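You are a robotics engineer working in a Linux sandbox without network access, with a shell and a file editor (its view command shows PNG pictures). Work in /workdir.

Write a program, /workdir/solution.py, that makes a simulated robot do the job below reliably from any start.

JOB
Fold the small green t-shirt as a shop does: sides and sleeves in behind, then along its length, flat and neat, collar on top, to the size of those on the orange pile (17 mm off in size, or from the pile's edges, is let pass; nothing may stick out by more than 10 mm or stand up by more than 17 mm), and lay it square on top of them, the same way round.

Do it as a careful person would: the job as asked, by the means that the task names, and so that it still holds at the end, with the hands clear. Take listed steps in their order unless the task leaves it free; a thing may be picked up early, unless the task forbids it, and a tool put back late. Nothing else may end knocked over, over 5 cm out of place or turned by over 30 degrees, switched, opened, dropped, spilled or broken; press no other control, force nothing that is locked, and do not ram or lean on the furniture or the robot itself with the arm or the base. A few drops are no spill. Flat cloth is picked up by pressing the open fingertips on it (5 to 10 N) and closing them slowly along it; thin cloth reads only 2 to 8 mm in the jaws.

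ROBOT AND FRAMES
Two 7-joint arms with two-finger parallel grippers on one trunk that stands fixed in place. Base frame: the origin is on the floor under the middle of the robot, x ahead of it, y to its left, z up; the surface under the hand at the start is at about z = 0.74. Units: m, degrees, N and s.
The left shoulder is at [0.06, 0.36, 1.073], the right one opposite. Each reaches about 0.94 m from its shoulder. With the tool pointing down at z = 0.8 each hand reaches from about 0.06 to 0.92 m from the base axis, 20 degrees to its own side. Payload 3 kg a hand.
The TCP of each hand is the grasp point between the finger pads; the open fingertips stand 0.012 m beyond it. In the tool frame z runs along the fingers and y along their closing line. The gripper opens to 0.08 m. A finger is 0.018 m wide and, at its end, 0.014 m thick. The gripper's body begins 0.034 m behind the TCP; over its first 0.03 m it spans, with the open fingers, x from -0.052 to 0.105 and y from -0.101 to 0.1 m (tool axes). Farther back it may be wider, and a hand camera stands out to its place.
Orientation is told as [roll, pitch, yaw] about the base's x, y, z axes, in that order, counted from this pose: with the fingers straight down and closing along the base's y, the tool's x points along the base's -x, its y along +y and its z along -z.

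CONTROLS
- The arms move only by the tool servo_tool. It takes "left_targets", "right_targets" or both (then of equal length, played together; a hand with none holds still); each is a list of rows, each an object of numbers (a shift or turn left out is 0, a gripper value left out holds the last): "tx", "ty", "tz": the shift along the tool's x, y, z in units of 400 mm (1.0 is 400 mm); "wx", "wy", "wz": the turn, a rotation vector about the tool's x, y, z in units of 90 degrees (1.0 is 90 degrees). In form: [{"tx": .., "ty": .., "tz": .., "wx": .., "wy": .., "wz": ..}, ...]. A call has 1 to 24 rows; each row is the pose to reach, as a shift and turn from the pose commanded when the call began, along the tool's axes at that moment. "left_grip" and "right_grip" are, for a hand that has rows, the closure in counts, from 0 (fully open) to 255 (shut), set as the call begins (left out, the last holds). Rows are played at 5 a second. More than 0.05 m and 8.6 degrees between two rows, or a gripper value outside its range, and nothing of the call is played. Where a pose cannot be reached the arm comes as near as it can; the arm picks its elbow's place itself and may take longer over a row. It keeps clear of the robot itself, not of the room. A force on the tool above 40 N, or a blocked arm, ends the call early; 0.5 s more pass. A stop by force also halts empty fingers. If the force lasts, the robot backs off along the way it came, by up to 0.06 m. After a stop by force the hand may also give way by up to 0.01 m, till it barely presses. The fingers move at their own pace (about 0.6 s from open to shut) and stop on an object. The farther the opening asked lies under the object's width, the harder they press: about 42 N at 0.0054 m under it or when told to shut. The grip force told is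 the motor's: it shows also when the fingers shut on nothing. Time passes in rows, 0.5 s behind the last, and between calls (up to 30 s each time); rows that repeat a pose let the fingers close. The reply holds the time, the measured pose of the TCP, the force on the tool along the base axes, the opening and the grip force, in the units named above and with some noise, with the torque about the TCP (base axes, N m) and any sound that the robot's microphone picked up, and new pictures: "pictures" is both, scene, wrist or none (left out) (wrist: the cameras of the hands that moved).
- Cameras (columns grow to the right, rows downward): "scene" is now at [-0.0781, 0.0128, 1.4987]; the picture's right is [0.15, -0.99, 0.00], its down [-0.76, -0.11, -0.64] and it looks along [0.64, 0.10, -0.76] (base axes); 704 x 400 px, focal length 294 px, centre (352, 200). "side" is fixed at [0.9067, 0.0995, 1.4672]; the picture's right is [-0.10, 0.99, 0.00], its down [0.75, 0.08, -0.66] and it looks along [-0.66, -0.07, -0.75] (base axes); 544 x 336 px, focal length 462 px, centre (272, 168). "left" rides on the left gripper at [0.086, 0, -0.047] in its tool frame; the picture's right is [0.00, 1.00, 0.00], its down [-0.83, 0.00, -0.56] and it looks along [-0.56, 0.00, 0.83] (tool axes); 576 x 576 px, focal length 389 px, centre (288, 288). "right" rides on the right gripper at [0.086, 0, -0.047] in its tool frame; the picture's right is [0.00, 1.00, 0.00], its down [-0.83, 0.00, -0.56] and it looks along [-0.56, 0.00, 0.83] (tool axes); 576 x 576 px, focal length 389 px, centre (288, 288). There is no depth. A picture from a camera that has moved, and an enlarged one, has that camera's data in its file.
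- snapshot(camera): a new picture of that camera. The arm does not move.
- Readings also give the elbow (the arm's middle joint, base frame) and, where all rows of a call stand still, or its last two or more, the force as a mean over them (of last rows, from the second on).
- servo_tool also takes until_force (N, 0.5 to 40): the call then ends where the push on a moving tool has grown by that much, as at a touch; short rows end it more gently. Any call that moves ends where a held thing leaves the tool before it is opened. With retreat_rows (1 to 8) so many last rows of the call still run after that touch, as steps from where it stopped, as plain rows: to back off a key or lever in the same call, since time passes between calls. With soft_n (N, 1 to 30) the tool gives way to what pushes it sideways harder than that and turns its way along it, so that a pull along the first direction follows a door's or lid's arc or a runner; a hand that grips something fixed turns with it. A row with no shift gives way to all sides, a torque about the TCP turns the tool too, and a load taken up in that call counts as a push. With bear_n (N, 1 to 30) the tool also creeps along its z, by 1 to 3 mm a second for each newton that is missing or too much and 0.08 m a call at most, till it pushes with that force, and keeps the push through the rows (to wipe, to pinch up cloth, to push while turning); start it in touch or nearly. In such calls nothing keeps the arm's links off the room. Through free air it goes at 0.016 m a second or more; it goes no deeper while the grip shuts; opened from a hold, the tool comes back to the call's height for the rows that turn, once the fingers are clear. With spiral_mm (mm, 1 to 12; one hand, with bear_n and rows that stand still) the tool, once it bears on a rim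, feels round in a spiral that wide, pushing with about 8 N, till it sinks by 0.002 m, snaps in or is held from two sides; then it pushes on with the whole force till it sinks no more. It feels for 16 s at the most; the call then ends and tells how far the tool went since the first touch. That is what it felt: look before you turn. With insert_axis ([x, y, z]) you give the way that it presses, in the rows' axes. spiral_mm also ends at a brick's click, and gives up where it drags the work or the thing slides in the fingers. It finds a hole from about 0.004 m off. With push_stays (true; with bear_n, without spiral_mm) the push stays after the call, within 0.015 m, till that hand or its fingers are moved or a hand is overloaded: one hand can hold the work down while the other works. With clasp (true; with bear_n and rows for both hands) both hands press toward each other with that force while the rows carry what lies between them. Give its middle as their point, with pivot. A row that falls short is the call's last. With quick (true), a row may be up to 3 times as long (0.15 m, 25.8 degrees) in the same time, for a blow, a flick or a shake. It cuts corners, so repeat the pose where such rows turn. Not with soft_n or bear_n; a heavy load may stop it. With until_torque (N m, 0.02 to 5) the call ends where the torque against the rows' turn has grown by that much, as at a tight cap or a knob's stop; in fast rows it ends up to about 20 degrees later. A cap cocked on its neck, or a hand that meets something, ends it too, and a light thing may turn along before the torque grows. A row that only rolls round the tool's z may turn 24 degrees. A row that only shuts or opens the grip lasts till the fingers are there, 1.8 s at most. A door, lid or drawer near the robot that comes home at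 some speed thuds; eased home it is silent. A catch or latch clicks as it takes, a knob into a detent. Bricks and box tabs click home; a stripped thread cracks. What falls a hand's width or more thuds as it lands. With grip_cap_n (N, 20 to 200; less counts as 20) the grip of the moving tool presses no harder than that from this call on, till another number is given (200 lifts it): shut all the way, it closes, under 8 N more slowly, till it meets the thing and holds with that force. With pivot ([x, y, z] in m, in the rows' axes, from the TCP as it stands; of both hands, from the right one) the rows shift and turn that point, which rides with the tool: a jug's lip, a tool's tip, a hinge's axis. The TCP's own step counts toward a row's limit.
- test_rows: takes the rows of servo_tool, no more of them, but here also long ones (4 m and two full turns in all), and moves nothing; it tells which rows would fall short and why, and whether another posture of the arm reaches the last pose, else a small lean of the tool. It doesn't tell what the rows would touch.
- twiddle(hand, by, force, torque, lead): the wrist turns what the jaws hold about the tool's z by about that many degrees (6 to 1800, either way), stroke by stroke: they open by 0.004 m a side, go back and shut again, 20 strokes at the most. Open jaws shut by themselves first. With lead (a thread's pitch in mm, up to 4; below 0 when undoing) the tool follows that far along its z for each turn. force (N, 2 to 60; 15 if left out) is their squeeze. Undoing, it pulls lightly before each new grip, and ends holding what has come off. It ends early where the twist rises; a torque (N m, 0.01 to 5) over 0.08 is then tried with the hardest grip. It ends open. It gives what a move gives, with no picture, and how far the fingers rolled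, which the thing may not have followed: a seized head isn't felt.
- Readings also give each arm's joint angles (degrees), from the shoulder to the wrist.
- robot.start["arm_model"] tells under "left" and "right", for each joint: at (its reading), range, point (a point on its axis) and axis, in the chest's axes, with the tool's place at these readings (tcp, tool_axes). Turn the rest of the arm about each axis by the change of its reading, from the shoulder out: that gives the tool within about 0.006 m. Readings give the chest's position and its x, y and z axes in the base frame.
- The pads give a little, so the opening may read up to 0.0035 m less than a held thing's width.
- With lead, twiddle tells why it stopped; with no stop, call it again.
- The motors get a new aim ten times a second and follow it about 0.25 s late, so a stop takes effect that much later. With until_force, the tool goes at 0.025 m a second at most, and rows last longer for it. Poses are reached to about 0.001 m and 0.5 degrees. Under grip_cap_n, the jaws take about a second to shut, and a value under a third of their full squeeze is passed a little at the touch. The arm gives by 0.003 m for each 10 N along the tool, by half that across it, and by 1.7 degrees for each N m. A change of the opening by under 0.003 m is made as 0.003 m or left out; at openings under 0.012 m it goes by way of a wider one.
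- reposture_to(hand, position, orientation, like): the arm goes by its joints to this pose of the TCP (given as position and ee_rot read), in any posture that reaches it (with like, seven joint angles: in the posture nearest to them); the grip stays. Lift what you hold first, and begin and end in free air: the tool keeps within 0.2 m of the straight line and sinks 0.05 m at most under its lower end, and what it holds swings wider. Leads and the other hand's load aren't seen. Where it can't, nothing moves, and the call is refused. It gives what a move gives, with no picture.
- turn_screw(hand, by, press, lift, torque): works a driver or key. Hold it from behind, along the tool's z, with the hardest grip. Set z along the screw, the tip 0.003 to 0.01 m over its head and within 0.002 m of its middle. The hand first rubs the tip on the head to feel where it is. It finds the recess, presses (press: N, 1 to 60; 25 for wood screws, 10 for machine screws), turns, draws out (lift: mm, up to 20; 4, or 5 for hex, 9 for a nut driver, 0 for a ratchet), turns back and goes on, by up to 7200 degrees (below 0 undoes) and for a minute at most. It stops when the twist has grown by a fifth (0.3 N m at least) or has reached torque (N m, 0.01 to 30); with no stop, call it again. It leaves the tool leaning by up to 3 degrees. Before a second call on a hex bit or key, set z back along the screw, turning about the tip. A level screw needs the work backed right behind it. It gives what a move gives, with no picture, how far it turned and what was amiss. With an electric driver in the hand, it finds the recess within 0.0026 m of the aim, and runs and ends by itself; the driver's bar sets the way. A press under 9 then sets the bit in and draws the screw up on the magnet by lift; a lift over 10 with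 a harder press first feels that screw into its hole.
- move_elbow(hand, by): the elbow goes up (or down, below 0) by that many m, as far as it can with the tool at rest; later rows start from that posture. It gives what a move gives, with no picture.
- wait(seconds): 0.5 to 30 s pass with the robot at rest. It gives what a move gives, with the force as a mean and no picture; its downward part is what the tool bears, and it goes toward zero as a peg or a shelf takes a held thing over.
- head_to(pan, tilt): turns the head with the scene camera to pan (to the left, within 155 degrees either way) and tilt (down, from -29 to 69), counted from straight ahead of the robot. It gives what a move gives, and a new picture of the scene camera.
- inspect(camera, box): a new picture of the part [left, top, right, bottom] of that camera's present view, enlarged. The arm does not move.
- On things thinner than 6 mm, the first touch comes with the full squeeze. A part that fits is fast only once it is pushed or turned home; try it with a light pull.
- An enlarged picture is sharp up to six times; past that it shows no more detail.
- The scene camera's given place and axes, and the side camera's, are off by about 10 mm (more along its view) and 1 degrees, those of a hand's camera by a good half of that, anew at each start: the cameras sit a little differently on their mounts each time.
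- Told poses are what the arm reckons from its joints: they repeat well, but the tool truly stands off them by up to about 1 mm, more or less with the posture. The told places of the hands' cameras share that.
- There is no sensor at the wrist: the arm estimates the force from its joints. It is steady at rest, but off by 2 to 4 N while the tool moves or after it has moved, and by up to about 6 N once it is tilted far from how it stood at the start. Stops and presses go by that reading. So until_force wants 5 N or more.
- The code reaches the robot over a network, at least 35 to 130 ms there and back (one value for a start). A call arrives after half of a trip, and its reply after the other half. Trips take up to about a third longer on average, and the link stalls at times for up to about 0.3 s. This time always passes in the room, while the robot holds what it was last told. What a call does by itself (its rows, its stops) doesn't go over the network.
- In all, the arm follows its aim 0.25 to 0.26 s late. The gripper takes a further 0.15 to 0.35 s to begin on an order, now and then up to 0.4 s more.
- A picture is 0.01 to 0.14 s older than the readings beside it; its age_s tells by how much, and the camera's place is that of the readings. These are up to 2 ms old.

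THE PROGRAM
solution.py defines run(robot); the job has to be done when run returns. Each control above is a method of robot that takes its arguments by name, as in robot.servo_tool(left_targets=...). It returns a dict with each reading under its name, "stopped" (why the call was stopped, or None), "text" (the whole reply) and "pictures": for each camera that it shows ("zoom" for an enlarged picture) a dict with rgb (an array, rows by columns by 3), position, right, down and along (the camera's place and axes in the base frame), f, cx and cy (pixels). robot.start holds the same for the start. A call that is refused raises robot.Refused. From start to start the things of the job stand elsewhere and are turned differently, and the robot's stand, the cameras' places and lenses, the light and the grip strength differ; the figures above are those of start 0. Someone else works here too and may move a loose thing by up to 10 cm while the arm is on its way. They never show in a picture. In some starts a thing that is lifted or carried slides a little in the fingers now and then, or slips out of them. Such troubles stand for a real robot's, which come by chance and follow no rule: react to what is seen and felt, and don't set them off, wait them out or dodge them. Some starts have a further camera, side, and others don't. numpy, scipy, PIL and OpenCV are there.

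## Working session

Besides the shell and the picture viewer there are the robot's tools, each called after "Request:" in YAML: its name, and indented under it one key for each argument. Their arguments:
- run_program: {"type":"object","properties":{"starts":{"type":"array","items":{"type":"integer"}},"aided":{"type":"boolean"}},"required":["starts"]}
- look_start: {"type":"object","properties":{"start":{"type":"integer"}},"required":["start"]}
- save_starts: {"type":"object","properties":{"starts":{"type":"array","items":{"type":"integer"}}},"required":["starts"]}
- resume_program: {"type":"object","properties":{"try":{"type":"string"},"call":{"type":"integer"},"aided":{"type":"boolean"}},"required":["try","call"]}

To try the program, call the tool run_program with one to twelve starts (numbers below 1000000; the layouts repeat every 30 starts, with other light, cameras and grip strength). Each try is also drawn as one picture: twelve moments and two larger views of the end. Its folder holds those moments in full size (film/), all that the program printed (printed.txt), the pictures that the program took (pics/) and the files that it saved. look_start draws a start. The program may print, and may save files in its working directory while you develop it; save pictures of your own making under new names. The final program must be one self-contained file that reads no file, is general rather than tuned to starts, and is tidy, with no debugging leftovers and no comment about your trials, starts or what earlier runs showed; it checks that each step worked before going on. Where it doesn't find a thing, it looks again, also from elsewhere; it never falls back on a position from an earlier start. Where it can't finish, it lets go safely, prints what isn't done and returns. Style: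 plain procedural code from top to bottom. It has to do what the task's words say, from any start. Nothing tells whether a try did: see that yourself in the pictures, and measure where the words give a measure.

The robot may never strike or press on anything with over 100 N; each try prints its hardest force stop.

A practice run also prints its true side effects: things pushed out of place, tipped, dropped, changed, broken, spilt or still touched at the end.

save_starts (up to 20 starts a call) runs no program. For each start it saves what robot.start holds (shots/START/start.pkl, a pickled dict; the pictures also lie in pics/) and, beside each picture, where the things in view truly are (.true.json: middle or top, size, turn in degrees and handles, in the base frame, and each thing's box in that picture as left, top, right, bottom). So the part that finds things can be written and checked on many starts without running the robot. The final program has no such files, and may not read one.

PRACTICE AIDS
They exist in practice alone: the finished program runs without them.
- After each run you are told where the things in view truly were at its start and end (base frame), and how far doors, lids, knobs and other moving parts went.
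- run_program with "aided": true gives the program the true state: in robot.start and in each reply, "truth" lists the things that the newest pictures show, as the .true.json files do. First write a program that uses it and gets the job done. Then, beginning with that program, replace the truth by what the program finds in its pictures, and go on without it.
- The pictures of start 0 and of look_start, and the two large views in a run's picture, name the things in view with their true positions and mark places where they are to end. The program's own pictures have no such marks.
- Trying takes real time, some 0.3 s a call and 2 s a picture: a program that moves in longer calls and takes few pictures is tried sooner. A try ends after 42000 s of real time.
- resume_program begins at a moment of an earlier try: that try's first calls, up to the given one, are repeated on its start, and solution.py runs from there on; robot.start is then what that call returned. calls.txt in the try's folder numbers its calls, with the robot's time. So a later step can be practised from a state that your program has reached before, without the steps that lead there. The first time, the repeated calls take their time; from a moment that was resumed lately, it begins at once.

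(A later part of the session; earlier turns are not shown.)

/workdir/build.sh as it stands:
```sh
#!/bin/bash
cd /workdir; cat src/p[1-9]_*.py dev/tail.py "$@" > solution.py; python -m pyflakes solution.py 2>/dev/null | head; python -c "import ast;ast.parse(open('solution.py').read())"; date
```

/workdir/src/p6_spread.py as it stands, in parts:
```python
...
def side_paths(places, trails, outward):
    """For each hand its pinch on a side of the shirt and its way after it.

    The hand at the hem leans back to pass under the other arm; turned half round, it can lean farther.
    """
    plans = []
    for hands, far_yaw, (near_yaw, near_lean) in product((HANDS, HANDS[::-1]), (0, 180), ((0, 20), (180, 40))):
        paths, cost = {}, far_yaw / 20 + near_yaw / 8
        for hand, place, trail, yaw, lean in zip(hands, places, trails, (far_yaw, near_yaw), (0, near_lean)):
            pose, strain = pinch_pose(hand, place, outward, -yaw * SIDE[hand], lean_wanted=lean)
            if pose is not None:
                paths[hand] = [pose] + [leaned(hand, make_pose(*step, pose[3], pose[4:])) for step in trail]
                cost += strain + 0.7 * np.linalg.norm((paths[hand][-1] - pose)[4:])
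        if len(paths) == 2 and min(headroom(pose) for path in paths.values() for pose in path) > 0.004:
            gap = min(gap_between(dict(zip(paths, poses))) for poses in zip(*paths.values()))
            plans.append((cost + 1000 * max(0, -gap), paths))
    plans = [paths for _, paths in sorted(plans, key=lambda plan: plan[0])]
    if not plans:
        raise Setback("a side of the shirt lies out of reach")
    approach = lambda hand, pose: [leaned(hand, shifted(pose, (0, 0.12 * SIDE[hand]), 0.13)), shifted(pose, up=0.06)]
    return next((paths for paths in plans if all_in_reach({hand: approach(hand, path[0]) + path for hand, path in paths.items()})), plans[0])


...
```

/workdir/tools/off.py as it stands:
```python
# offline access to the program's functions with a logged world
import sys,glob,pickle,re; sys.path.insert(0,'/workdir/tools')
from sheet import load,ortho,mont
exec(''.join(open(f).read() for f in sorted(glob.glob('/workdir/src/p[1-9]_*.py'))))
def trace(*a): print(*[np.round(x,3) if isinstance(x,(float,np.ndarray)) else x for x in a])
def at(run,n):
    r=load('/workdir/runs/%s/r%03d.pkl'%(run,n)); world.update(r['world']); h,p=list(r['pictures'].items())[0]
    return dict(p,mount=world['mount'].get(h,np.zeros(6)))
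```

```bash
cd /workdir && cat src/p8*.py src/p9*.py; cat dev/tail.py dev/x7.py; cat /tmp/d1.py
```

```text
# ---------------------------------------------------------------- the pile

def in_pile_axes(pile, places):
    return (places - pile["middle"]) @ np.array([pile["way"], left_of(pile["way"])]).T


def outside_pile(places):
    return (np.abs(in_pile_axes(world["pile"], places)) - world["pile"]["size"] / 2).max(axis=1)


def pile_corners(pile):
    return pile["middle"] + np.array([[1, 1], [1, -1], [-1, -1], [-1, 1]]) * pile["size"] / 2 @ np.array([pile["way"], left_of(pile["way"])])


def pile_in(picture, covered):
    """The pile's middle, size (length, width) and the way its collar points: the collar's end has the sloping corners."""
    colours = colour_map(picture, TABLE + PILE_HEIGHT + (0.008 if covered else -0.006))
    patch = biggest_patch(colours["orange"] | covered * (colours["green"] | colours["yellow"]), colours["seen"])
    if not patch or not 0.02 < patch["area"] < 0.075:
        return None
    box = cv2.boxPoints(cv2.minAreaRect((patch["points"] * 1000).astype(np.float32))) / 1000
    middle, way = box.mean(axis=0), unit(max(box[1] - box[0], box[2] - box[1], key=np.linalg.norm))
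    bare = np.linalg.norm(box[:, None] - patch["points"], axis=2).min(axis=1)
    if (world["pile"]["way"] if world["pile"] else (bare - bare.mean()) @ box) @ way < 0:
        way = -way
    size = np.ptp(box @ np.array([way, left_of(way)]).T, axis=0) + 2 * PILE_RIM
    trace("pile", middle, heading(way), size, bare, patch["whole"])
    return {"middle": middle, "way": way, "size": world["pile"]["size"] if world["pile"] else size, "whole": patch["whole"]}


def find_pile(covered=False):
    guess = world["pile"]["middle"] if world["pile"] else (0.62, -0.33)
    world["pile"] = search("orange pile", lambda picture: pile_in(picture, covered), guess, 0.5)
    return world["pile"]


def pushed(pile, side, turn, length):
    """Where a push on one side (its inward way in degrees from the collar's) takes the pile, step by step."""
    steps, middle = [pile], pile["middle"]
    for part in np.arange(0.5, 6) / 6:
        middle = middle + length / 6 * toward(heading(pile["way"]) + side + part * turn)
        steps.append(dict(pile, middle=middle, way=toward(heading(pile["way"]) + (part + 1 / 12) * turn)))
    return steps


def pushing_pose(hand, pile, side, gap=0.0):
    """Both fingertips at one side of the pile, the hand leaning back from it and, at arm's length, a little towards its shoulder."""
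    inward = toward(heading(pile["way"]) + side)
    half = pile["size"][int(side % 180 != 0)] / 2
    pose = make_pose(pile["middle"] - (half + 0.011 + gap) * inward, TOUCH + 0.005, wrap(heading(inward) + 180, -25 * SIDE[hand]), 30 * inward)
    arm = wrist_of(hand, pose) - SHOULDER[hand]
    tilt = np.clip(300 * (np.linalg.norm(arm) - WRIST_FAR), 0, 9)
    return pose + [0, 0, 0.0004 * tilt, 0, *(tilt * np.sign(arm[:2] @ left_of(inward)) * left_of(inward))]


def can_push(hand, steps, side):
    path = [pushing_pose(hand, steps[0], side, 0.025)] + [pushing_pose(hand, step, side) for step in steps]
    return np.ptp([pose[3] for pose in path]) < 90 and all(reaches(hand, pose, 0.011) for pose in path)


def plan_push(pile, cost, undoable):
    """The hand, the side and the steps of the push that lowers the cost most; if undoable, one that can be pushed back."""
    most_bend = 180 if undoable else 220
    plans = [(side, pushed(pile, side, bend * length, length), 0.05 * length + 0.00002 * abs(bend) + 0.02 * (side % 180 == 0))
             for side in (90, -90, 0, 180) for bend in np.arange(-most_bend, most_bend + 1, 20) for length in np.arange(0.02, 0.36, 0.01)]
    for side, steps, _ in sorted(plans, key=lambda plan: cost(plan[1][-1]) + plan[2]):
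        if cost(steps[-1]) > cost(pile) - 0.005:
            continue
        from_edge = [(corners[:, 0] - table_edge(corners[:, 1])).min() for corners in map(pile_corners, steps)]
        hands = [hand for hand in HANDS[::-1] if min(from_edge) > min(0.005, from_edge[0] - 0.003) and can_push(hand, steps, side)]
        if hands and (not undoable or all(any(can_push(hand, [step], side + 180) for hand in HANDS) for step in steps[3:])):
            return hands[0], side, steps
    return None


def push(hand, side, steps, covered):
    """Sets the open fingers beside the pile, unless a last look shows that it has been moved, and pushes."""
    start, path = pushing_pose(hand, steps[0], side, 0.025), [pushing_pose(hand, step, side) for step in steps]
    travel({hand: leaned(hand, shifted(start, up=0.22))})
    again = pile_in(photograph(hand), covered)
    if again and again["whole"] and np.linalg.norm(again["middle"] - steps[0]["middle"]) > 0.025:
        return
    tilted = max(pose[2] for pose in path) > TOUCH + 0.006  # then a wide hand would meet only the top shirt with one finger
    move({hand: shifted(start, up=0.08)}, opening=0.045 if tilted else 0.08)
    if not move({hand: start}, step=0.01, until_force=10)["stopped"]:
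        world.update(touched=True, pile=None)
        try:
            move({hand: path}, step=0.012, turn=3)
        except Setback as setback:
            print(f"While sliding the pile: {setback}.")
        world["pile"] = min(steps, key=lambda step: np.linalg.norm((pushing_pose(hand, step, side) - pose_of(hand))[:2]))
    back = shifted(pose_of(hand), -0.03 * unit(pose_of(hand)[4:]))
    move({hand: [back, shifted(back, up=0.1)]}, step=0.02)


def slide_pile(cost, good_enough, covered, undoable):
    """Pushes the pile along the table till its cost is small enough."""
    for pushes in range(7):
        expected = world["pile"]
        pile = find_pile(covered)
        if not world["touched"] and np.linalg.norm(pile["middle"] - expected["middle"]) > 0.025:
            world["home"] = pile
        plan = cost(pile) > good_enough and pushes < 6 and plan_push(pile, cost, undoable)
        if not plan:
            return cost(pile)
        trace("push", *plan[:2], plan[2][-1]["middle"], heading(plan[2][-1]["way"]), cost(plan[2][-1]))
        push(*plan, covered)


def fetching_cost(pile, packet):
    """How far the pile lies out of the left hand's reach, or too close to the packet."""
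    corners = pile_corners(pile)
    far_left = np.linalg.norm(corners[0 if pile["way"][0] > 0 else 2] - SHOULDER["left"][:2])
    return max(0, far_left - 0.84) + 2 * max(0, corners[:, 1].max() + 0.07 - packet["points"][:, 1].min())


def distance_from_home(pile):
    home = world["home"]
    return np.hypot(np.linalg.norm(pile["middle"] - home["middle"]), 0.0016 * wrap(heading(pile["way"]) - heading(home["way"])))


def fetch_pile(packet):
    if slide_pile(lambda pile: fetching_cost(pile, packet), 0.025, False, True) > 0.05:
        raise Setback("the pile would not slide into both hands' reach")


def return_pile(covered):
    if slide_pile(distance_from_home, 0.022, covered, False) > 0.048:
        raise Setback("the pile would not slide back to its place")


def lay_on_pile(packet, pile):
    """Takes the face-down packet by the corners of its fold and lays it on the pile, which turns it front up."""
    middle = np.mean(packet["corners"], axis=0)
    spots = [(corner + 0.015 * unit(middle - corner) + 0.014 * packet["way"], -packet["way"]) for corner in packet["corners"]]
    grasp = pinch_pair(spots, 0.045, 0.004)
    world["touched"] = True
    top, length = TABLE + PILE_HEIGHT, pile["size"][0]
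    facing = wrap(heading(pile["way"]) * 2) / 2
    end = pile["middle"] - ((packet["size"][0] + LENGTH_GAIN) / 2 - RELEASE_INSET) * pile["way"]
    path = laying_path(end, -pile["way"], length - 0.023, 0.005, top, facing, last=0.03)
    carry_pair(grasp, [(grasp["middle"] + 0.03 * packet["way"], TABLE + 0.12, grasp["facing"]),
                       (grasp["middle"] + 0.1 * packet["way"], top + length + 0.03, grasp["facing"])], step=0.035)
    grasp["span"] += 0.004
    carry_pair(grasp, [(path[0][0], top + length + 0.03, facing)], step=0.035, hold=4)
    carry_pair(grasp, path[1:], step=0.025)
    let_go(HANDS, -0.04 * pile["way"], 0.03)


# ---------------------------------------------------------------- checking the laid shirt

def misfit(shirt, pile):
    """How far a folded shirt is off the pile's size or edges."""
    points = in_pile_axes(pile, shirt["points"])
    ends = np.array([-points.min(axis=0), points.max(axis=0)]) - pile["size"] / 2
    trace("ends", ends.T, ends.sum(axis=0))
    return max(np.abs(ends).max(), np.abs(ends.sum(axis=0)).max())


def sticking_out(shirt):
    """How far lower layers show at the sides: the front's edge draws a dark groove on them."""
    depths, picture = np.arange(0.001, 0.03, 0.0005), shirt["picture"]
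    normals = gaussian_filter1d(shirt["normals"], 4, axis=0, mode="wrap")
    pixels = to_pixels(picture, shirt["points"][:, None] - depths[:, None] * normals[:, None], shirt["z"])
    grey = map_coordinates(np.log(picture["rgb"].sum(axis=2) + 10.0), [pixels[..., 1], pixels[..., 0]], order=1)
    grey = gaussian_filter1d(gaussian_filter1d(grey, 1.5, axis=0, mode="wrap"), 1.5, axis=1)
    groove = grey_closing(grey, (1, 15), mode="nearest") - grey
    at_side = np.abs(normals @ left_of(shirt["way"])) > 0.85
    return median_filter(depths[groove.argmax(axis=1)] * (groove.max(axis=1) > 0.125) * at_side, 5, mode="wrap").max()


def height_map(pile):
    """Places on the laid shirt and their heights over the pile, from matching the weave in two pictures taken side by side."""
    pictures = [look_down("right", pile["middle"] + [0, aside], PILE_HEIGHT + 0.32) for aside in (0.05, -0.05)]
    along, across = np.meshgrid(np.arange(-0.08, 0.09, CELL), np.arange(-0.07, 0.07, CELL))
    places = pile["middle"] + along[..., None] * pile["way"] + across[..., None] * left_of(pile["way"])
    greys = [np.log(picture["rgb"].sum(axis=2, dtype=np.float32) + 20) for picture in pictures]
    weaves = [blur(grey, 0.8) - blur(grey, 5) for grey in greys]
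    heights, likeness = np.arange(0.005, 0.07, 0.0005), []
    for z in TABLE + PILE_HEIGHT + heights:
        one, two = (cv2.remap(weave, to_pixels(picture, places, z).astype(np.float32), None, cv2.INTER_LINEAR)
                    for weave, picture in zip(weaves, pictures))
        likeness.append(blur(one * two, 7) / np.sqrt(blur(one * one, 7) * blur(two * two, 7) + 1e-12))
    best = np.max(likeness, axis=0)
    neckline = (along > 0.062) & (np.abs(across) < 0.035)   # its edge runs from one viewpoint to the other and gives no depth
    sure = (best >= min(0.5, np.percentile(best, 70))) & ~neckline
    return places[sure], heights[np.argmax(likeness, axis=0)][sure]


def pat(places, way):
    poses = [pose for place in places if (pose := pinch_pose("right", place, way, 0, floor=TABLE + PILE_HEIGHT)[0]) is not None]
    if poses:
        travel({"right": shifted(poses[0], up=0.07)}, 0.03)
    for pose, following in zip(poses, poses[1:] + poses[-1:]):
        move({"right": shifted(pose, up=0.012)}, step=0.01, until_force=10)
        stay(["right"], hold=4, bear_n=14)
        move({"right": [shifted(pose, up=0.055), shifted(following, up=0.055)]})


def flatten(pile):
    """Pats the laid shirt where its sleeves lie inside, then wherever it is highest; gives how far it still stands up."""
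    places = [pile["middle"] + 0.045 * (pile["way"] + side * left_of(pile["way"])) for side in (-1, 0, 1)]
    for _ in range(3):
        pat(places, pile["way"])
        spots, heights = height_map(pile)
        highest = np.argsort(heights)[-len(heights) // 100]
        trace("top", heights[highest], np.median(heights), in_pile_axes(pile, spots[highest]))
        if heights[highest] < PILE_HEIGHT / 2 + AIMS[2]:
            break
        places = [spots[highest]]
    return heights[highest] - np.median(heights)


def shirt_on(pile):
    shirt = read_packet(pile["middle"], pile["way"], TABLE + PILE_HEIGHT)
    trace("beside", shirt["orange_beside"])
    if not shirt["front_up"] or shirt["orange_beside"] > 0.003 or np.linalg.norm(shirt["middle"] - pile["middle"]) > 0.05:
        raise Setback("the shirt does not cover the pile front up")
    return shirt


def finish_on(pile):
    """Flattens the shirt on the pile and gives the size of each of the FAULTS."""
    shirt_on(pile)
    standing_up = flatten(pile)
    shirt = shirt_on(pile)
    faults = [misfit(shirt, pile), sticking_out(shirt), standing_up]
    trace("laid", faults)
    return faults


# ---------------------------------------------------------------- the job

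def persist(step, *arguments):
    """Does a step, and does it again from a new look where the fingers missed the cloth."""
    for _ in range(2):
        try:
            return step(*arguments)
        except Missed as missed:
            print(f"Trying again: {missed}.")
            put_down_and_clear()
    return step(*arguments)


def clear_the_pile():
    """Takes the shirt away if it lies on the pile, and brings the pile to its place."""
    for _ in range(3):
        shirt = find_shirt(work_middle())
        if outside_pile(MAP_ORIGIN + np.argwhere(shirt["mask"]) * CELL).min() > 0:
            return return_pile(covered=False)
        take_to_middle(shirt)
    raise Setback("the shirt would not come off the pile")


def fold_and_lay():
    """One attempt, from however the shirt lies; gives the faults that it has on the pile."""
    spread_out()
    persist(fold_side, 1, False)
    persist(fold_side, -1, True)
    packet = read_packet(*persist(fold_length))
    insist(np.abs(packet["size"] + [LENGTH_GAIN, WIDTH_GAIN / 2] - world["pile"]["size"]).max() - 0.005, "is folded off the pile's size")
    packet = turn_packet(packet)
    fetch_pile(packet)
    persist(lambda: lay_on_pile(read_packet(packet["middle"], packet["way"]), world["pile"]))
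    faults = finish_on(world["pile"])
    for kind, amount in enumerate(faults):
        insist(amount, FAULTS[kind], kind)
    return faults


def run(robot):
    world.update(robot=robot, reading=robot.start, pile=None, touched=False, yaw=dict.fromkeys(HANDS, 0.0),
                 mount={hand: np.zeros(6) for hand in HANDS})
    try:
        find_table_edge()
        for hand in HANDS:
            calibrate(hand)
        world["home"] = find_pile()
    except Setback as setback:
        print(f"Not done: {setback}.")
        return put_down_and_clear()

    faults = None
    for attempt, allowed in enumerate([*np.linspace(AIMS, LIMITS, ATTEMPTS - 1), np.full(3, np.inf)]):
        world["allowed"] = allowed
        try:
            if attempt:
                persist(clear_the_pile)
            faults = fold_and_lay()
            break
        except Setback as setback:
            print(f"This attempt is given up: {setback}.")
            put_down_and_clear()

    try:
        if faults is None:
            print("Not done: the shirt is not folded and on the pile.")
            clear_the_pile()
        else:
            for fault, amount, limit in zip(FAULTS, faults, LIMITS):
                if amount > limit:
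                    print(f"Not done well: the shirt {fault} by {1000 * amount:.0f} mm.")
            return_pile(covered=True)
            shirt_on(world["pile"])
    except Setback as setback:
        print(f"Not done: {setback}.")
    put_down_and_clear()


# ================= development wrapper =================
import time as _time, pickle as _pickle, os as _os, builtins as _b, traceback as _tb
_D={'n':0,'t0':_time.time()}
def _fmt(a):
    if isinstance(a,(float,np.floating)): return '%.4g'%a if abs(a)>=1 else ('%.4f'%a).rstrip('0')
    if isinstance(a,(list,tuple,np.ndarray)): return '['+','.join(_fmt(x) for x in a)+']'
    return str(a)
def _log(*a):
    with open('log.txt','a') as f: _b.print(*[_fmt(x) for x in a],file=f)
def trace(*a): _log('#',_D['n'],*a)
def print(*a): _log('# PRINT',_D['n'],*a)
def startno(): return int(_os.getcwd().split('start')[-1].split('_')[0])
class _Proxy:
    def __init__(s,r): s.r=r; s.start=r.start; s.Refused=r.Refused
    def __getattr__(s,name):
        def call(**kw):
            if name=='servo_tool' and _D.get('watch') and any(holds(h) for h in HANDS): kw.setdefault('pictures',_D['watch'])
            r=getattr(s.r,name)(**kw); _D['n']+=1
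            import sys; f=sys._getframe(1); who=[]
            while f and len(who)<5: who.append(f.f_code.co_name); f=f.f_back
            q=r if 'left_position' in r else world['reading']
            _log('[%d]'%_D['n'],'t=%s w=%.0f'%(q['time'],_time.time()-_D['t0']),'<'.join(w for w in who if w not in('move','call','<lambda>')),*([f"{h[0]}:{_fmt(q[h+'_position'])}{_fmt(np.round(q[h+'_ee_rot']))} F{_fmt(np.round(q[h+'_ft_force']))} w{q[h+'_grip_width']}" for h in HANDS] if name!='snapshot' else []),'STOP '+str(r['stopped'])[:100] if r.get('stopped') else '')
            for ln in r['text'].split('\n'):
                if not ln.startswith(('time:','left_','right_','chest','head pan','taken')) and 'allow a turn' not in ln and ln.strip(): _log('    TXT',ln[:250])
            if 'left_joint angles' in r: _log('    q',np.round(r['left_joint angles']),np.round(r['right_joint angles']))
            for t in r.get('truth') or []:
                if 'green' in t['name']: _log('    T green',t['own_corners'],'neck',t['neck'],'top',t['top_z'],'corners',np.array(t['corners'])[:,:2])
                elif 'orange' in t['name'] and name=='snapshot': _log('    T orange',t['centre'],t['yaw']+90)
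            if r.get('pictures'):
                out={k:(v if k!='pictures' else {c:{a:(b if a!='rgb' else cv2.imencode('.jpg',b[...,::-1],[1,97])[1]) for a,b in p.items()} for c,p in v.items()}) for k,v in r.items()}
                out['world']={k:v for k,v in world.items() if k!='robot'}; out['who']=who
                _pickle.dump(out,open('r%03d.pkl'%_D['n'],'wb'))
            return r
        return call
def resume_from(robot,path,n):
    world.update(_pickle.load(open('/workdir/runs/%s/r%03d.pkl'%(path,n),'rb'))['world'],robot=robot); _D['n']=n
    world['reading']=robot.wait(seconds=0.5)
_run=run
def run(robot):
    try: (experiment if 'experiment' in globals() else _run)(_Proxy(robot))
    except Exception: _log('# EXC',_tb.format_exc())
    _log('# END')
_fl=fold_and_lay; _fs=find_shirt
def fold_and_lay():
    _D['att']=_D.get('att',0)+1; trace('attempt',_D['att'])
    return _fl()
def find_shirt(*a,**k):
    if world['reading']['time']>CAP: raise RuntimeError('dev time cap')
    return _fs(*a,**k)
CAP=1100
NOMAIN=1
exec(open('/workdir/tools/dry.py').read())
np.set_printoptions(suppress=True,linewidth=200)
_a=all_in_reach
def all_in_reach(paths):
    print('  plan',*['%s %s>%s hr%.3f'%(h[0],p[2][[0,1,3,4,5]].round(2),p[-1][[0,1,4,5]].round(2),min(headroom(q) for q in p[2:])) for h,p in paths.items()],'gap%.3f'%min(gap_between({h:paths[h][i] for h in HANDS}) for i in range(2,len(paths['left']))))
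    return False
for k in (14,26,6,0): print(one(k))
```

```bash
cd /workdir && sed -i 's/((0, 20), (180, 40))/((0, 20), (180, -40))/' src/p6_spread.py && grep -n "180, -40" src/p6_spread.py && cat tools/dry.py | head -80 && timeout 500 python /tmp/d1.py
```

```text
134:    for hands, far_yaw, (near_yaw, near_lean) in product((HANDS, HANDS[::-1]), (0, 180), ((0, 20), (180, -40))):
# dry.py [dx dy]: runs every step on a kinematic stand-in for all 30 layouts and lists poses out of reach and setbacks
import os,sys,json,time,io,contextlib; sys.path.insert(0,'/workdir/tools')
exec(open('/workdir/tools/off.py').read())
def trace(*a): pass
edges={}
for d in glob.glob('/workdir/runs/0[12]*_start*'):
    try: m=re.findall(r'survey \w+ \d+ (\[\S*\])',open(d+'/log.txt').read())
    except: continue
    if m: edges[int(d.split('start')[1])%30]=eval(m[-1])[6]
S={}
class Fake:
    class Refused(Exception): pass
    def __init__(s):
        s.p={h:PARK[h][:3].copy() for h in HANDS}; s.R={h:tool_axes(PARK[h]) for h in HANDS}; s.w={h:0.08 for h in HANDS}; s.start=s.rd()
    def rd(s,stopped=None):
        r={'stopped':stopped,'text':'every row is in reach','time':0,'pictures':{h:{} for h in HANDS}}
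        for h in HANDS:
            r[h+'_position']=s.p[h]; r[h+'_ee_rot']=Rotation.from_matrix(s.R[h]@FINGERS_DOWN).as_euler('xyz',degrees=True); r[h+'_grip_width']=s.w[h]; r[h+'_joint angles']=[0]*7
        return r
    def servo_tool(s,**k):
        for h in HANDS:
            if h+'_targets' not in k: continue
            if h+'_grip' in k: s.w[h]=max(0.005*('bear_n' in k or 'HOOK' in os.environ),0.08*(1-k[h+'_grip']/255))
            p0,R0=s.p[h],s.R[h]; rows=k[h+'_targets']
            if k.get('until_force')==5: rows=rows[:max(1,int(len(rows)*0.8))]
            for r in rows:
                p=p0+R0@np.array([r['tx'],r['ty'],r['tz']])*0.4; R=R0@Rotation.from_rotvec(np.array([r['wx'],r['wy'],r['wz']])*90,degrees=True).as_matrix()
                f=R[:,2]; fl=p-0.207*f; ho=SHOULDER[h]-fl; d=np.linalg.norm(fl+0.088*unit(ho-(ho@f)*f)-SHOULDER[h])
                lean=np.degrees(np.arccos(-f[2].clip(-1,1)))
                if d>S['far'][0]: S['far']=(d,h,p.round(2))
                if 0<s.w[h]<0.01: S['lean']=max(S['lean'],lean)
            s.p[h],s.R[h]=p,R
        return s.rd()
    def reposture_to(s,hand,**k): s.p[hand]=PARK[hand][:3].copy(); s.R[hand]=tool_axes(PARK[hand]); return s.rd()
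    def test_rows(s,**k): return s.rd()
    def snapshot(s,**k): return s.rd()
def patch(poly):
    m=np.zeros(MAP_SHAPE,np.uint8); cv2.fillPoly(m,[np.round((poly-MAP_ORIGIN)/CELL)[:,::-1].astype(np.int32)],1)
    return dict(biggest_patch(m,np.ones(MAP_SHAPE,bool)),front_up=False)
def flat(collar,v,lim=(1,1),length=1):
    u=left_of(v)*np.sign(left_of(v)[1]); o=np.vstack([HALF_OUTLINE,HALF_OUTLINE[-2:0:-1]*[-1,1]]); o[:,0]=o[:,0].clip(-lim[0],lim[1]); o[:,1]=o[:,1].clip(0,length)
    if lim[0]<1 and length==1: o[o[:,1]>0.4,0]*=0.84
    return patch(collar+o@np.array([u,v])),{'collar':collar,'u':u,'v':v}
def find_shirt(guess,z=0,height=0.52):
    look_down('left' if guess[1]>0 else 'right',guess,height); return S['shirt']
def shirt_in(p,z):
    r=pose_of('right')[:2]; return patch(r+np.array([[-.05,.1],[.05,.1],[.05,.33],[0,.38],[-.05,.33]]))
def find_pile(covered=False):
    look_down('right',world['pile']['middle'],0.5); return world['pile']
def pile_in(*a): return None
def read_face_down(f=0): return find_shirt(work_line()+[0.21,0]),S['frame']
def step(name,fn):
    S.update(far=(0,),lean=0); msg=''; r=None
    try: r=fn()
    except Setback as e:
        if 'NOMAIN' in globals(): import traceback; print(name,[f.name for f in traceback.extract_tb(e.__traceback__)][3:],pose_of('left').round(3),pose_of('right').round(3))
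        msg=str(e); world['robot'].__init__(); world['reading']=world['robot'].start; world['yaw']={h:PARK[h][3] for h in HANDS}
    if S['far'][0]>WRIST_FAR+0.024 or msg or S['lean']>66: S['o']+=' | %s: %s %s lean%d'%(name,msg,'%.3f %s %s'%S['far'] if S['far'][0]>WRIST_FAR+0.024 else '',S['lean'])
    return r
D=np.array([float(a) for a in sys.argv[1:3]]) if len(sys.argv)>2 else np.zeros(2)
E=np.array([float(a) for a in sys.argv[3:5]]) if len(sys.argv)>4 else np.zeros(2)
def one(k):
    t=[t for t in json.load(open('/workdir/shots/%d/pics/000_scene.true.json'%k))['things'] if 'orange' in t['name']]; t=max(t,key=lambda t:t['centre'][2])
    rb=Fake(); world.update(robot=rb,reading=rb.start,touched=False,allowed=np.ones(3),yaw={h:PARK[h][3] for h in HANDS},mount={h:0 for h in HANDS})
    world['edge']=(edges.get(k,t['centre'][0]-0.25),0)
    world['pile']=world['home']=dict(middle=np.array(t['centre'][:2])+D,way=toward(t['yaw']+90),size=np.array([0.2255,0.187]))
    S['o']=''
    wl=work_line()+E; S['o']='%2d e%.2f wl%s'%(k,world['edge'][0],wl.round(2))+S['o']; X=np.array([1.0,0])
    def go(name,shirt,fn):
        S['shirt'],S['frame']=shirt
        return step(name,lambda:(find_shirt(work_middle()+[0.04,0]),fn(*shirt))[1])
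    home=flat(wl+[LENGTH,0],-X)
    go('ends',home,lambda s,f:shake_out(s,0))
    go('shoulders',flat(wl+[0.0,0],X),hold_by_shoulders)
    go('hemfar',flat(np.array([max(0.335+wl[1]/3,world['edge'][0]-0.06)+0.345-LENGTH,wl[1]]),X),hold_by_hem)
    go('hemnear',home,hold_by_hem)
    go('turn',home,turn_over)
    for side in (1,-1): go('brush%d'%side,home,lambda s,f:brush_sleeve(f,side))
    go('foldL',home,lambda s,f:fold_side(1,False))
    go('foldR',flat(wl+[LENGTH,0],-X,(1,0.087)),lambda s,f:fold_side(-1,True))
  plan l [   0.77   -0.09 -180.     32.      0.  ]>[ 0.77  0.22 32.    0.  ] hr0.017 r [ 0.56 -0.09  0.   20.    0.  ]>[ 0.56  0.22 20.    0.  ] hr0.012 gap-0.048
  plan l [   0.77   -0.09 -180.     32.      0.  ]>[ 0.77  0.22 32.    0.  ] hr0.017 r [  0.56  -0.09 180.    40.    -0.  ]>[ 0.56  0.22 40.   -0.  ] hr0.009 gap-0.030
  plan l [   0.77   -0.09 -180.     32.      0.  ]>[ 0.77  0.22 32.    0.  ] hr0.017 r [ 0.56 -0.09  0.   20.    0.  ]>[ 0.56  0.22 20.    0.  ] hr0.012 gap-0.048
  plan l [   0.77   -0.09 -180.     32.      0.  ]>[ 0.77  0.22 32.    0.  ] hr0.017 r [  0.56  -0.09 180.    40.    -0.  ]>[ 0.56  0.22 40.   -0.  ] hr0.009 gap-0.030
  plan l [ 0.85  0.27  0.   12.    0.  ]>[ 0.84  0.03 26.76 -6.17] hr0.009 r [ 0.56  0.19  0.   20.    0.  ]>[ 0.56  0.09 20.    0.  ] hr0.012 gap-0.011
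  plan l [   0.85    0.27 -180.     12.      0.  ]>[ 0.84  0.03 26.76 -6.17] hr0.033 r [ 0.56  0.19  0.   20.    0.  ]>[ 0.56  0.09 20.    0.  ] hr0.012 gap-0.011
  plan l [ 0.85  0.27  0.   12.    0.  ]>[ 0.84  0.03 26.76 -6.17] hr0.009 r [  0.56   0.19 180.    40.    -0.  ]>[ 0.56  0.09 40.   -0.  ] hr0.009 gap0.022
  plan l [   0.85    0.27 -180.     12.      0.  ]>[ 0.84  0.03 26.76 -6.17] hr0.033 r [  0.56   0.19 180.    40.    -0.  ]>[ 0.56  0.09 40.   -0.  ] hr0.009 gap0.022
  plan r [  0.85  -0.17 -15.    19.32  -5.18]>[ 0.8   0.05 29.81  0.65] hr0.009 l [ 0.56 -0.09  0.   20.    0.  ]>[ 0.56  0.05 20.    0.  ] hr0.012 gap0.026
  plan r [  0.85  -0.17 165.    19.32  -5.18]>[ 0.8   0.05 29.81  0.65] hr0.030 l [ 0.56 -0.09  0.   20.    0.  ]>[ 0.56  0.05 20.    0.  ] hr0.012 gap0.026
  plan r [  0.85  -0.17 -15.    19.32  -5.18]>[ 0.8   0.05 29.81  0.65] hr0.009 l [   0.56   -0.09 -180.     40.      0.  ]>[ 0.56  0.05 40.    0.  ] hr0.009 gap0.019
  plan r [  0.85  -0.17 165.    19.32  -5.18]>[ 0.8   0.05 29.81  0.65] hr0.030 l [   0.56   -0.09 -180.     40.      0.  ]>[ 0.56  0.05 40.    0.  ] hr0.009 gap0.019
14 e0.52 wl[0.54 0.05]
  plan l [0.73 0.03 0.   0.   0.  ]>[0.73 0.34 0.   0.  ] hr0.050 r [ 0.48  0.03  0.   20.    0.  ]>[ 0.48  0.34 23.07  5.16] hr0.012 gap0.026
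  plan l [   0.73    0.03 -180.     -0.      0.  ]>[0.73 0.34 0.   0.  ] hr0.050 r [ 0.48  0.03  0.   20.    0.  ]>[ 0.48  0.34 23.07  5.16] hr0.012 gap0.026
  plan l [0.73 0.03 0.   0.   0.  ]>[0.73 0.34 0.   0.  ] hr0.050 r [  0.48   0.03 180.    40.    -0.  ]>[ 0.48  0.34 40.   -0.  ] hr0.009 gap0.052
  plan l [   0.73    0.03 -180.     -0.      0.  ]>[0.73 0.34 0.   0.  ] hr0.050 r [  0.48   0.03 180.    40.    -0.  ]>[ 0.48  0.34 40.   -0.  ] hr0.009 gap0.052
  plan l [0.77 0.39 0.   0.   0.  ]>[0.77 0.15 0.   0.  ] hr0.050 r [ 0.48  0.31  0.   20.    0.  ]>[ 0.48  0.21 20.    0.  ] hr0.012 gap0.029
  plan l [   0.77    0.39 -180.     -0.     -0.  ]>[ 0.77  0.15  0.   -0.  ] hr0.050 r [ 0.48  0.31  0.   20.    0.  ]>[ 0.48  0.21 20.    0.  ] hr0.012 gap0.029
  plan l [0.77 0.39 0.   0.   0.  ]>[0.77 0.15 0.   0.  ] hr0.050 r [  0.48   0.31 180.    40.    -0.  ]>[ 0.48  0.21 40.   -0.  ] hr0.009 gap0.106
  plan l [   0.77    0.39 -180.     -0.     -0.  ]>[ 0.77  0.15  0.   -0.  ] hr0.050 r [  0.48   0.31 180.    40.    -0.  ]>[ 0.48  0.21 40.   -0.  ] hr0.009 gap0.106
  plan l [  0.77  -0.05 -45.    14.14 -14.14]>[  0.77   0.18  14.14 -14.14] hr0.012 r [ 0.48  0.03  0.   20.    0.  ]>[ 0.48  0.17 20.    0.  ] hr0.012 gap0.031
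  plan l [  0.77  -0.05 -45.    14.14 -14.14]>[  0.77   0.18  14.14 -14.14] hr0.012 r [ 0.48  0.03  0.   20.    0.  ]>[ 0.48  0.17 20.    0.  ] hr0.012 gap0.031
  plan l [  0.77  -0.05 -45.    14.14 -14.14]>[  0.77   0.18  14.14 -14.14] hr0.012 r [  0.48   0.03 180.    40.    -0.  ]>[ 0.48  0.17 40.   -0.  ] hr0.009 gap0.060
  plan l [  0.77  -0.05 -45.    14.14 -14.14]>[  0.77   0.18  14.14 -14.14] hr0.012 r [  0.48   0.03 180.    40.    -0.  ]>[ 0.48  0.17 40.   -0.  ] hr0.009 gap0.060
26 e0.42 wl[0.46 0.17]
  plan l [ 0.73 -0.09  0.   16.    0.  ]>[ 0.73  0.22 16.    0.  ] hr0.020 r [ 0.48 -0.09  0.   20.    0.  ]>[ 0.48  0.22 20.    0.  ] hr0.012 gap0.016
  plan l [   0.73   -0.09 -180.     16.      0.  ]>[ 0.73  0.22 16.    0.  ] hr0.034 r [ 0.48 -0.09  0.   20.    0.  ]>[ 0.48  0.22 20.    0.  ] hr0.012 gap0.016
  plan l [ 0.73 -0.09  0.   16.    0.  ]>[ 0.73  0.22 16.    0.  ] hr0.020 r [  0.48  -0.09 180.    40.    -0.  ]>[ 0.48  0.22 40.   -0.  ] hr0.009 gap0.035
  plan l [   0.73   -0.09 -180.     16.      0.  ]>[ 0.73  0.22 16.    0.  ] hr0.034 r [  0.48  -0.09 180.    40.    -0.  ]>[ 0.48  0.22 40.   -0.  ] hr0.009 gap0.035
  plan l [0.77 0.27 0.   0.   0.  ]>[ 0.77  0.03  5.45 -2.5 ] hr0.050 r [ 0.48  0.19  0.   20.    0.  ]>[ 0.48  0.09 20.    0.  ] hr0.012 gap0.030
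  plan l [   0.77    0.27 -180.     -0.     -0.  ]>[ 0.77  0.03  5.45 -2.5 ] hr0.050 r [ 0.48  0.19  0.   20.    0.  ]>[ 0.48  0.09 20.    0.  ] hr0.012 gap0.030
  plan l [0.77 0.27 0.   0.   0.  ]>[ 0.77  0.03  5.45 -2.5 ] hr0.050 r [  0.48   0.19 180.    40.    -0.  ]>[ 0.48  0.09 40.   -0.  ] hr0.009 gap0.096
  plan l [   0.77    0.27 -180.     -0.     -0.  ]>[ 0.77  0.03  5.45 -2.5 ] hr0.050 r [  0.48   0.19 180.    40.    -0.  ]>[ 0.48  0.09 40.   -0.  ] hr0.009 gap0.096
  plan r [ 0.77 -0.17  0.    0.    0.  ]>[ 0.77  0.06 17.25 10.12] hr0.030 l [ 0.48 -0.09  0.   20.    0.  ]>[ 0.48  0.05 20.    0.  ] hr0.012 gap0.085
  plan r [  0.77  -0.17 180.    -0.     0.  ]>[ 0.77  0.06 17.25 10.12] hr0.037 l [ 0.48 -0.09  0.   20.    0.  ]>[ 0.48  0.05 20.    0.  ] hr0.012 gap0.085
  plan r [ 0.77 -0.17  0.    0.    0.  ]>[ 0.77  0.06 17.25 10.12] hr0.030 l [   0.48   -0.09 -180.     40.      0.  ]>[ 0.48  0.05 40.    0.  ] hr0.009 gap0.088
  plan r [  0.77  -0.17 180.    -0.     0.  ]>[ 0.77  0.06 17.25 10.12] hr0.037 l [   0.48   -0.09 -180.     40.      0.  ]>[ 0.48  0.05 40.    0.  ] hr0.009 gap0.088
 6 e0.42 wl[0.46 0.05]
  plan l [ 0.73 -0.06  0.   12.    0.  ]>[ 0.73  0.25 12.    0.  ] hr0.027 r [ 0.44 -0.06  0.   20.    0.  ]>[ 0.44  0.25 20.    0.  ] hr0.012 gap0.041
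  plan l [   0.73   -0.06 -180.     12.      0.  ]>[ 0.73  0.25 12.    0.  ] hr0.038 r [ 0.44 -0.06  0.   20.    0.  ]>[ 0.44  0.25 20.    0.  ] hr0.012 gap0.041
  plan l [ 0.73 -0.06  0.   12.    0.  ]>[ 0.73  0.25 12.    0.  ] hr0.027 r [  0.44  -0.06 180.    40.    -0.  ]>[ 0.44  0.25 40.   -0.  ] hr0.009 gap0.058
  plan l [   0.73   -0.06 -180.     12.      0.  ]>[ 0.73  0.25 12.    0.  ] hr0.038 r [  0.44  -0.06 180.    40.    -0.  ]>[ 0.44  0.25 40.   -0.  ] hr0.009 gap0.058
  plan l [0.73 0.3  0.   0.   0.  ]>[0.73 0.06 0.   0.  ] hr0.050 r [ 0.44  0.22  0.   20.    0.  ]>[ 0.44  0.12 20.    0.  ] hr0.012 gap0.057
  plan l [   0.73    0.3  -180.     -0.     -0.  ]>[ 0.73  0.06  0.   -0.  ] hr0.050 r [ 0.44  0.22  0.   20.    0.  ]>[ 0.44  0.12 20.    0.  ] hr0.012 gap0.057
  plan l [0.73 0.3  0.   0.   0.  ]>[0.73 0.06 0.   0.  ] hr0.050 r [  0.44   0.22 180.    40.    -0.  ]>[ 0.44  0.12 40.   -0.  ] hr0.009 gap0.122
  plan l [   0.73    0.3  -180.     -0.     -0.  ]>[ 0.73  0.06  0.   -0.  ] hr0.050 r [  0.44   0.22 180.    40.    -0.  ]>[ 0.44  0.12 40.   -0.  ] hr0.009 gap0.122
  plan r [ 0.73 -0.14  0.    0.    0.  ]>[0.73 0.09 9.97 6.68] hr0.045 l [ 0.44 -0.06  0.   20.    0.  ]>[ 0.44  0.08 20.    0.  ] hr0.012 gap0.110
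  plan r [  0.73  -0.14 180.    -0.     0.  ]>[0.73 0.09 9.97 6.68] hr0.048 l [ 0.44 -0.06  0.   20.    0.  ]>[ 0.44  0.08 20.    0.  ] hr0.012 gap0.110
  plan r [ 0.73 -0.14  0.    0.    0.  ]>[0.73 0.09 9.97 6.68] hr0.045 l [   0.44   -0.06 -180.     40.      0.  ]>[ 0.44  0.08 40.    0.  ] hr0.009 gap0.116
  plan r [  0.73  -0.14 180.    -0.     0.  ]>[0.73 0.09 9.97 6.68] hr0.048 l [   0.44   -0.06 -180.     40.      0.  ]>[ 0.44  0.08 40.    0.  ] hr0.009 gap0.116
  plan l [   0.73   -0.14 -180.     32.      0.  ]>[ 0.73  0.09 32.    0.  ] hr0.017 r [ 0.44 -0.06  0.   20.    0.  ]>[ 0.44  0.08 20.    0.  ] hr0.012 gap0.027
  plan l [   0.73   -0.14 -180.     32.      0.  ]>[ 0.73  0.09 32.    0.  ] hr0.017 r [ 0.44 -0.06  0.   20.    0.  ]>[ 0.44  0.08 20.    0.  ] hr0.012 gap0.027
  plan l [   0.73   -0.14 -180.     32.      0.  ]>[ 0.73  0.09 32.    0.  ] hr0.017 r [  0.44  -0.06 180.    40.    -0.  ]>[ 0.44  0.08 40.   -0.  ] hr0.009 gap0.031
  plan l [   0.73   -0.14 -180.     32.      0.  ]>[ 0.73  0.09 32.    0.  ] hr0.017 r [  0.44  -0.06 180.    40.    -0.  ]>[ 0.44  0.08 40.   -0.  ] hr0.009 gap0.031
 0 e0.32 wl[0.42 0.08]
```

```bash
cd /workdir && timeout 550 python tools/dry.py | cut -c1-220 && echo 'CAP=800' > dev/cap800.py && ./build.sh dev/x7.py dev/cap800.py
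```

```text
11 e0.42 wl[0.46 0.13] | brush-1: a sleeve lies out of reach  lean0
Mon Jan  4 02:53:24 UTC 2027
```

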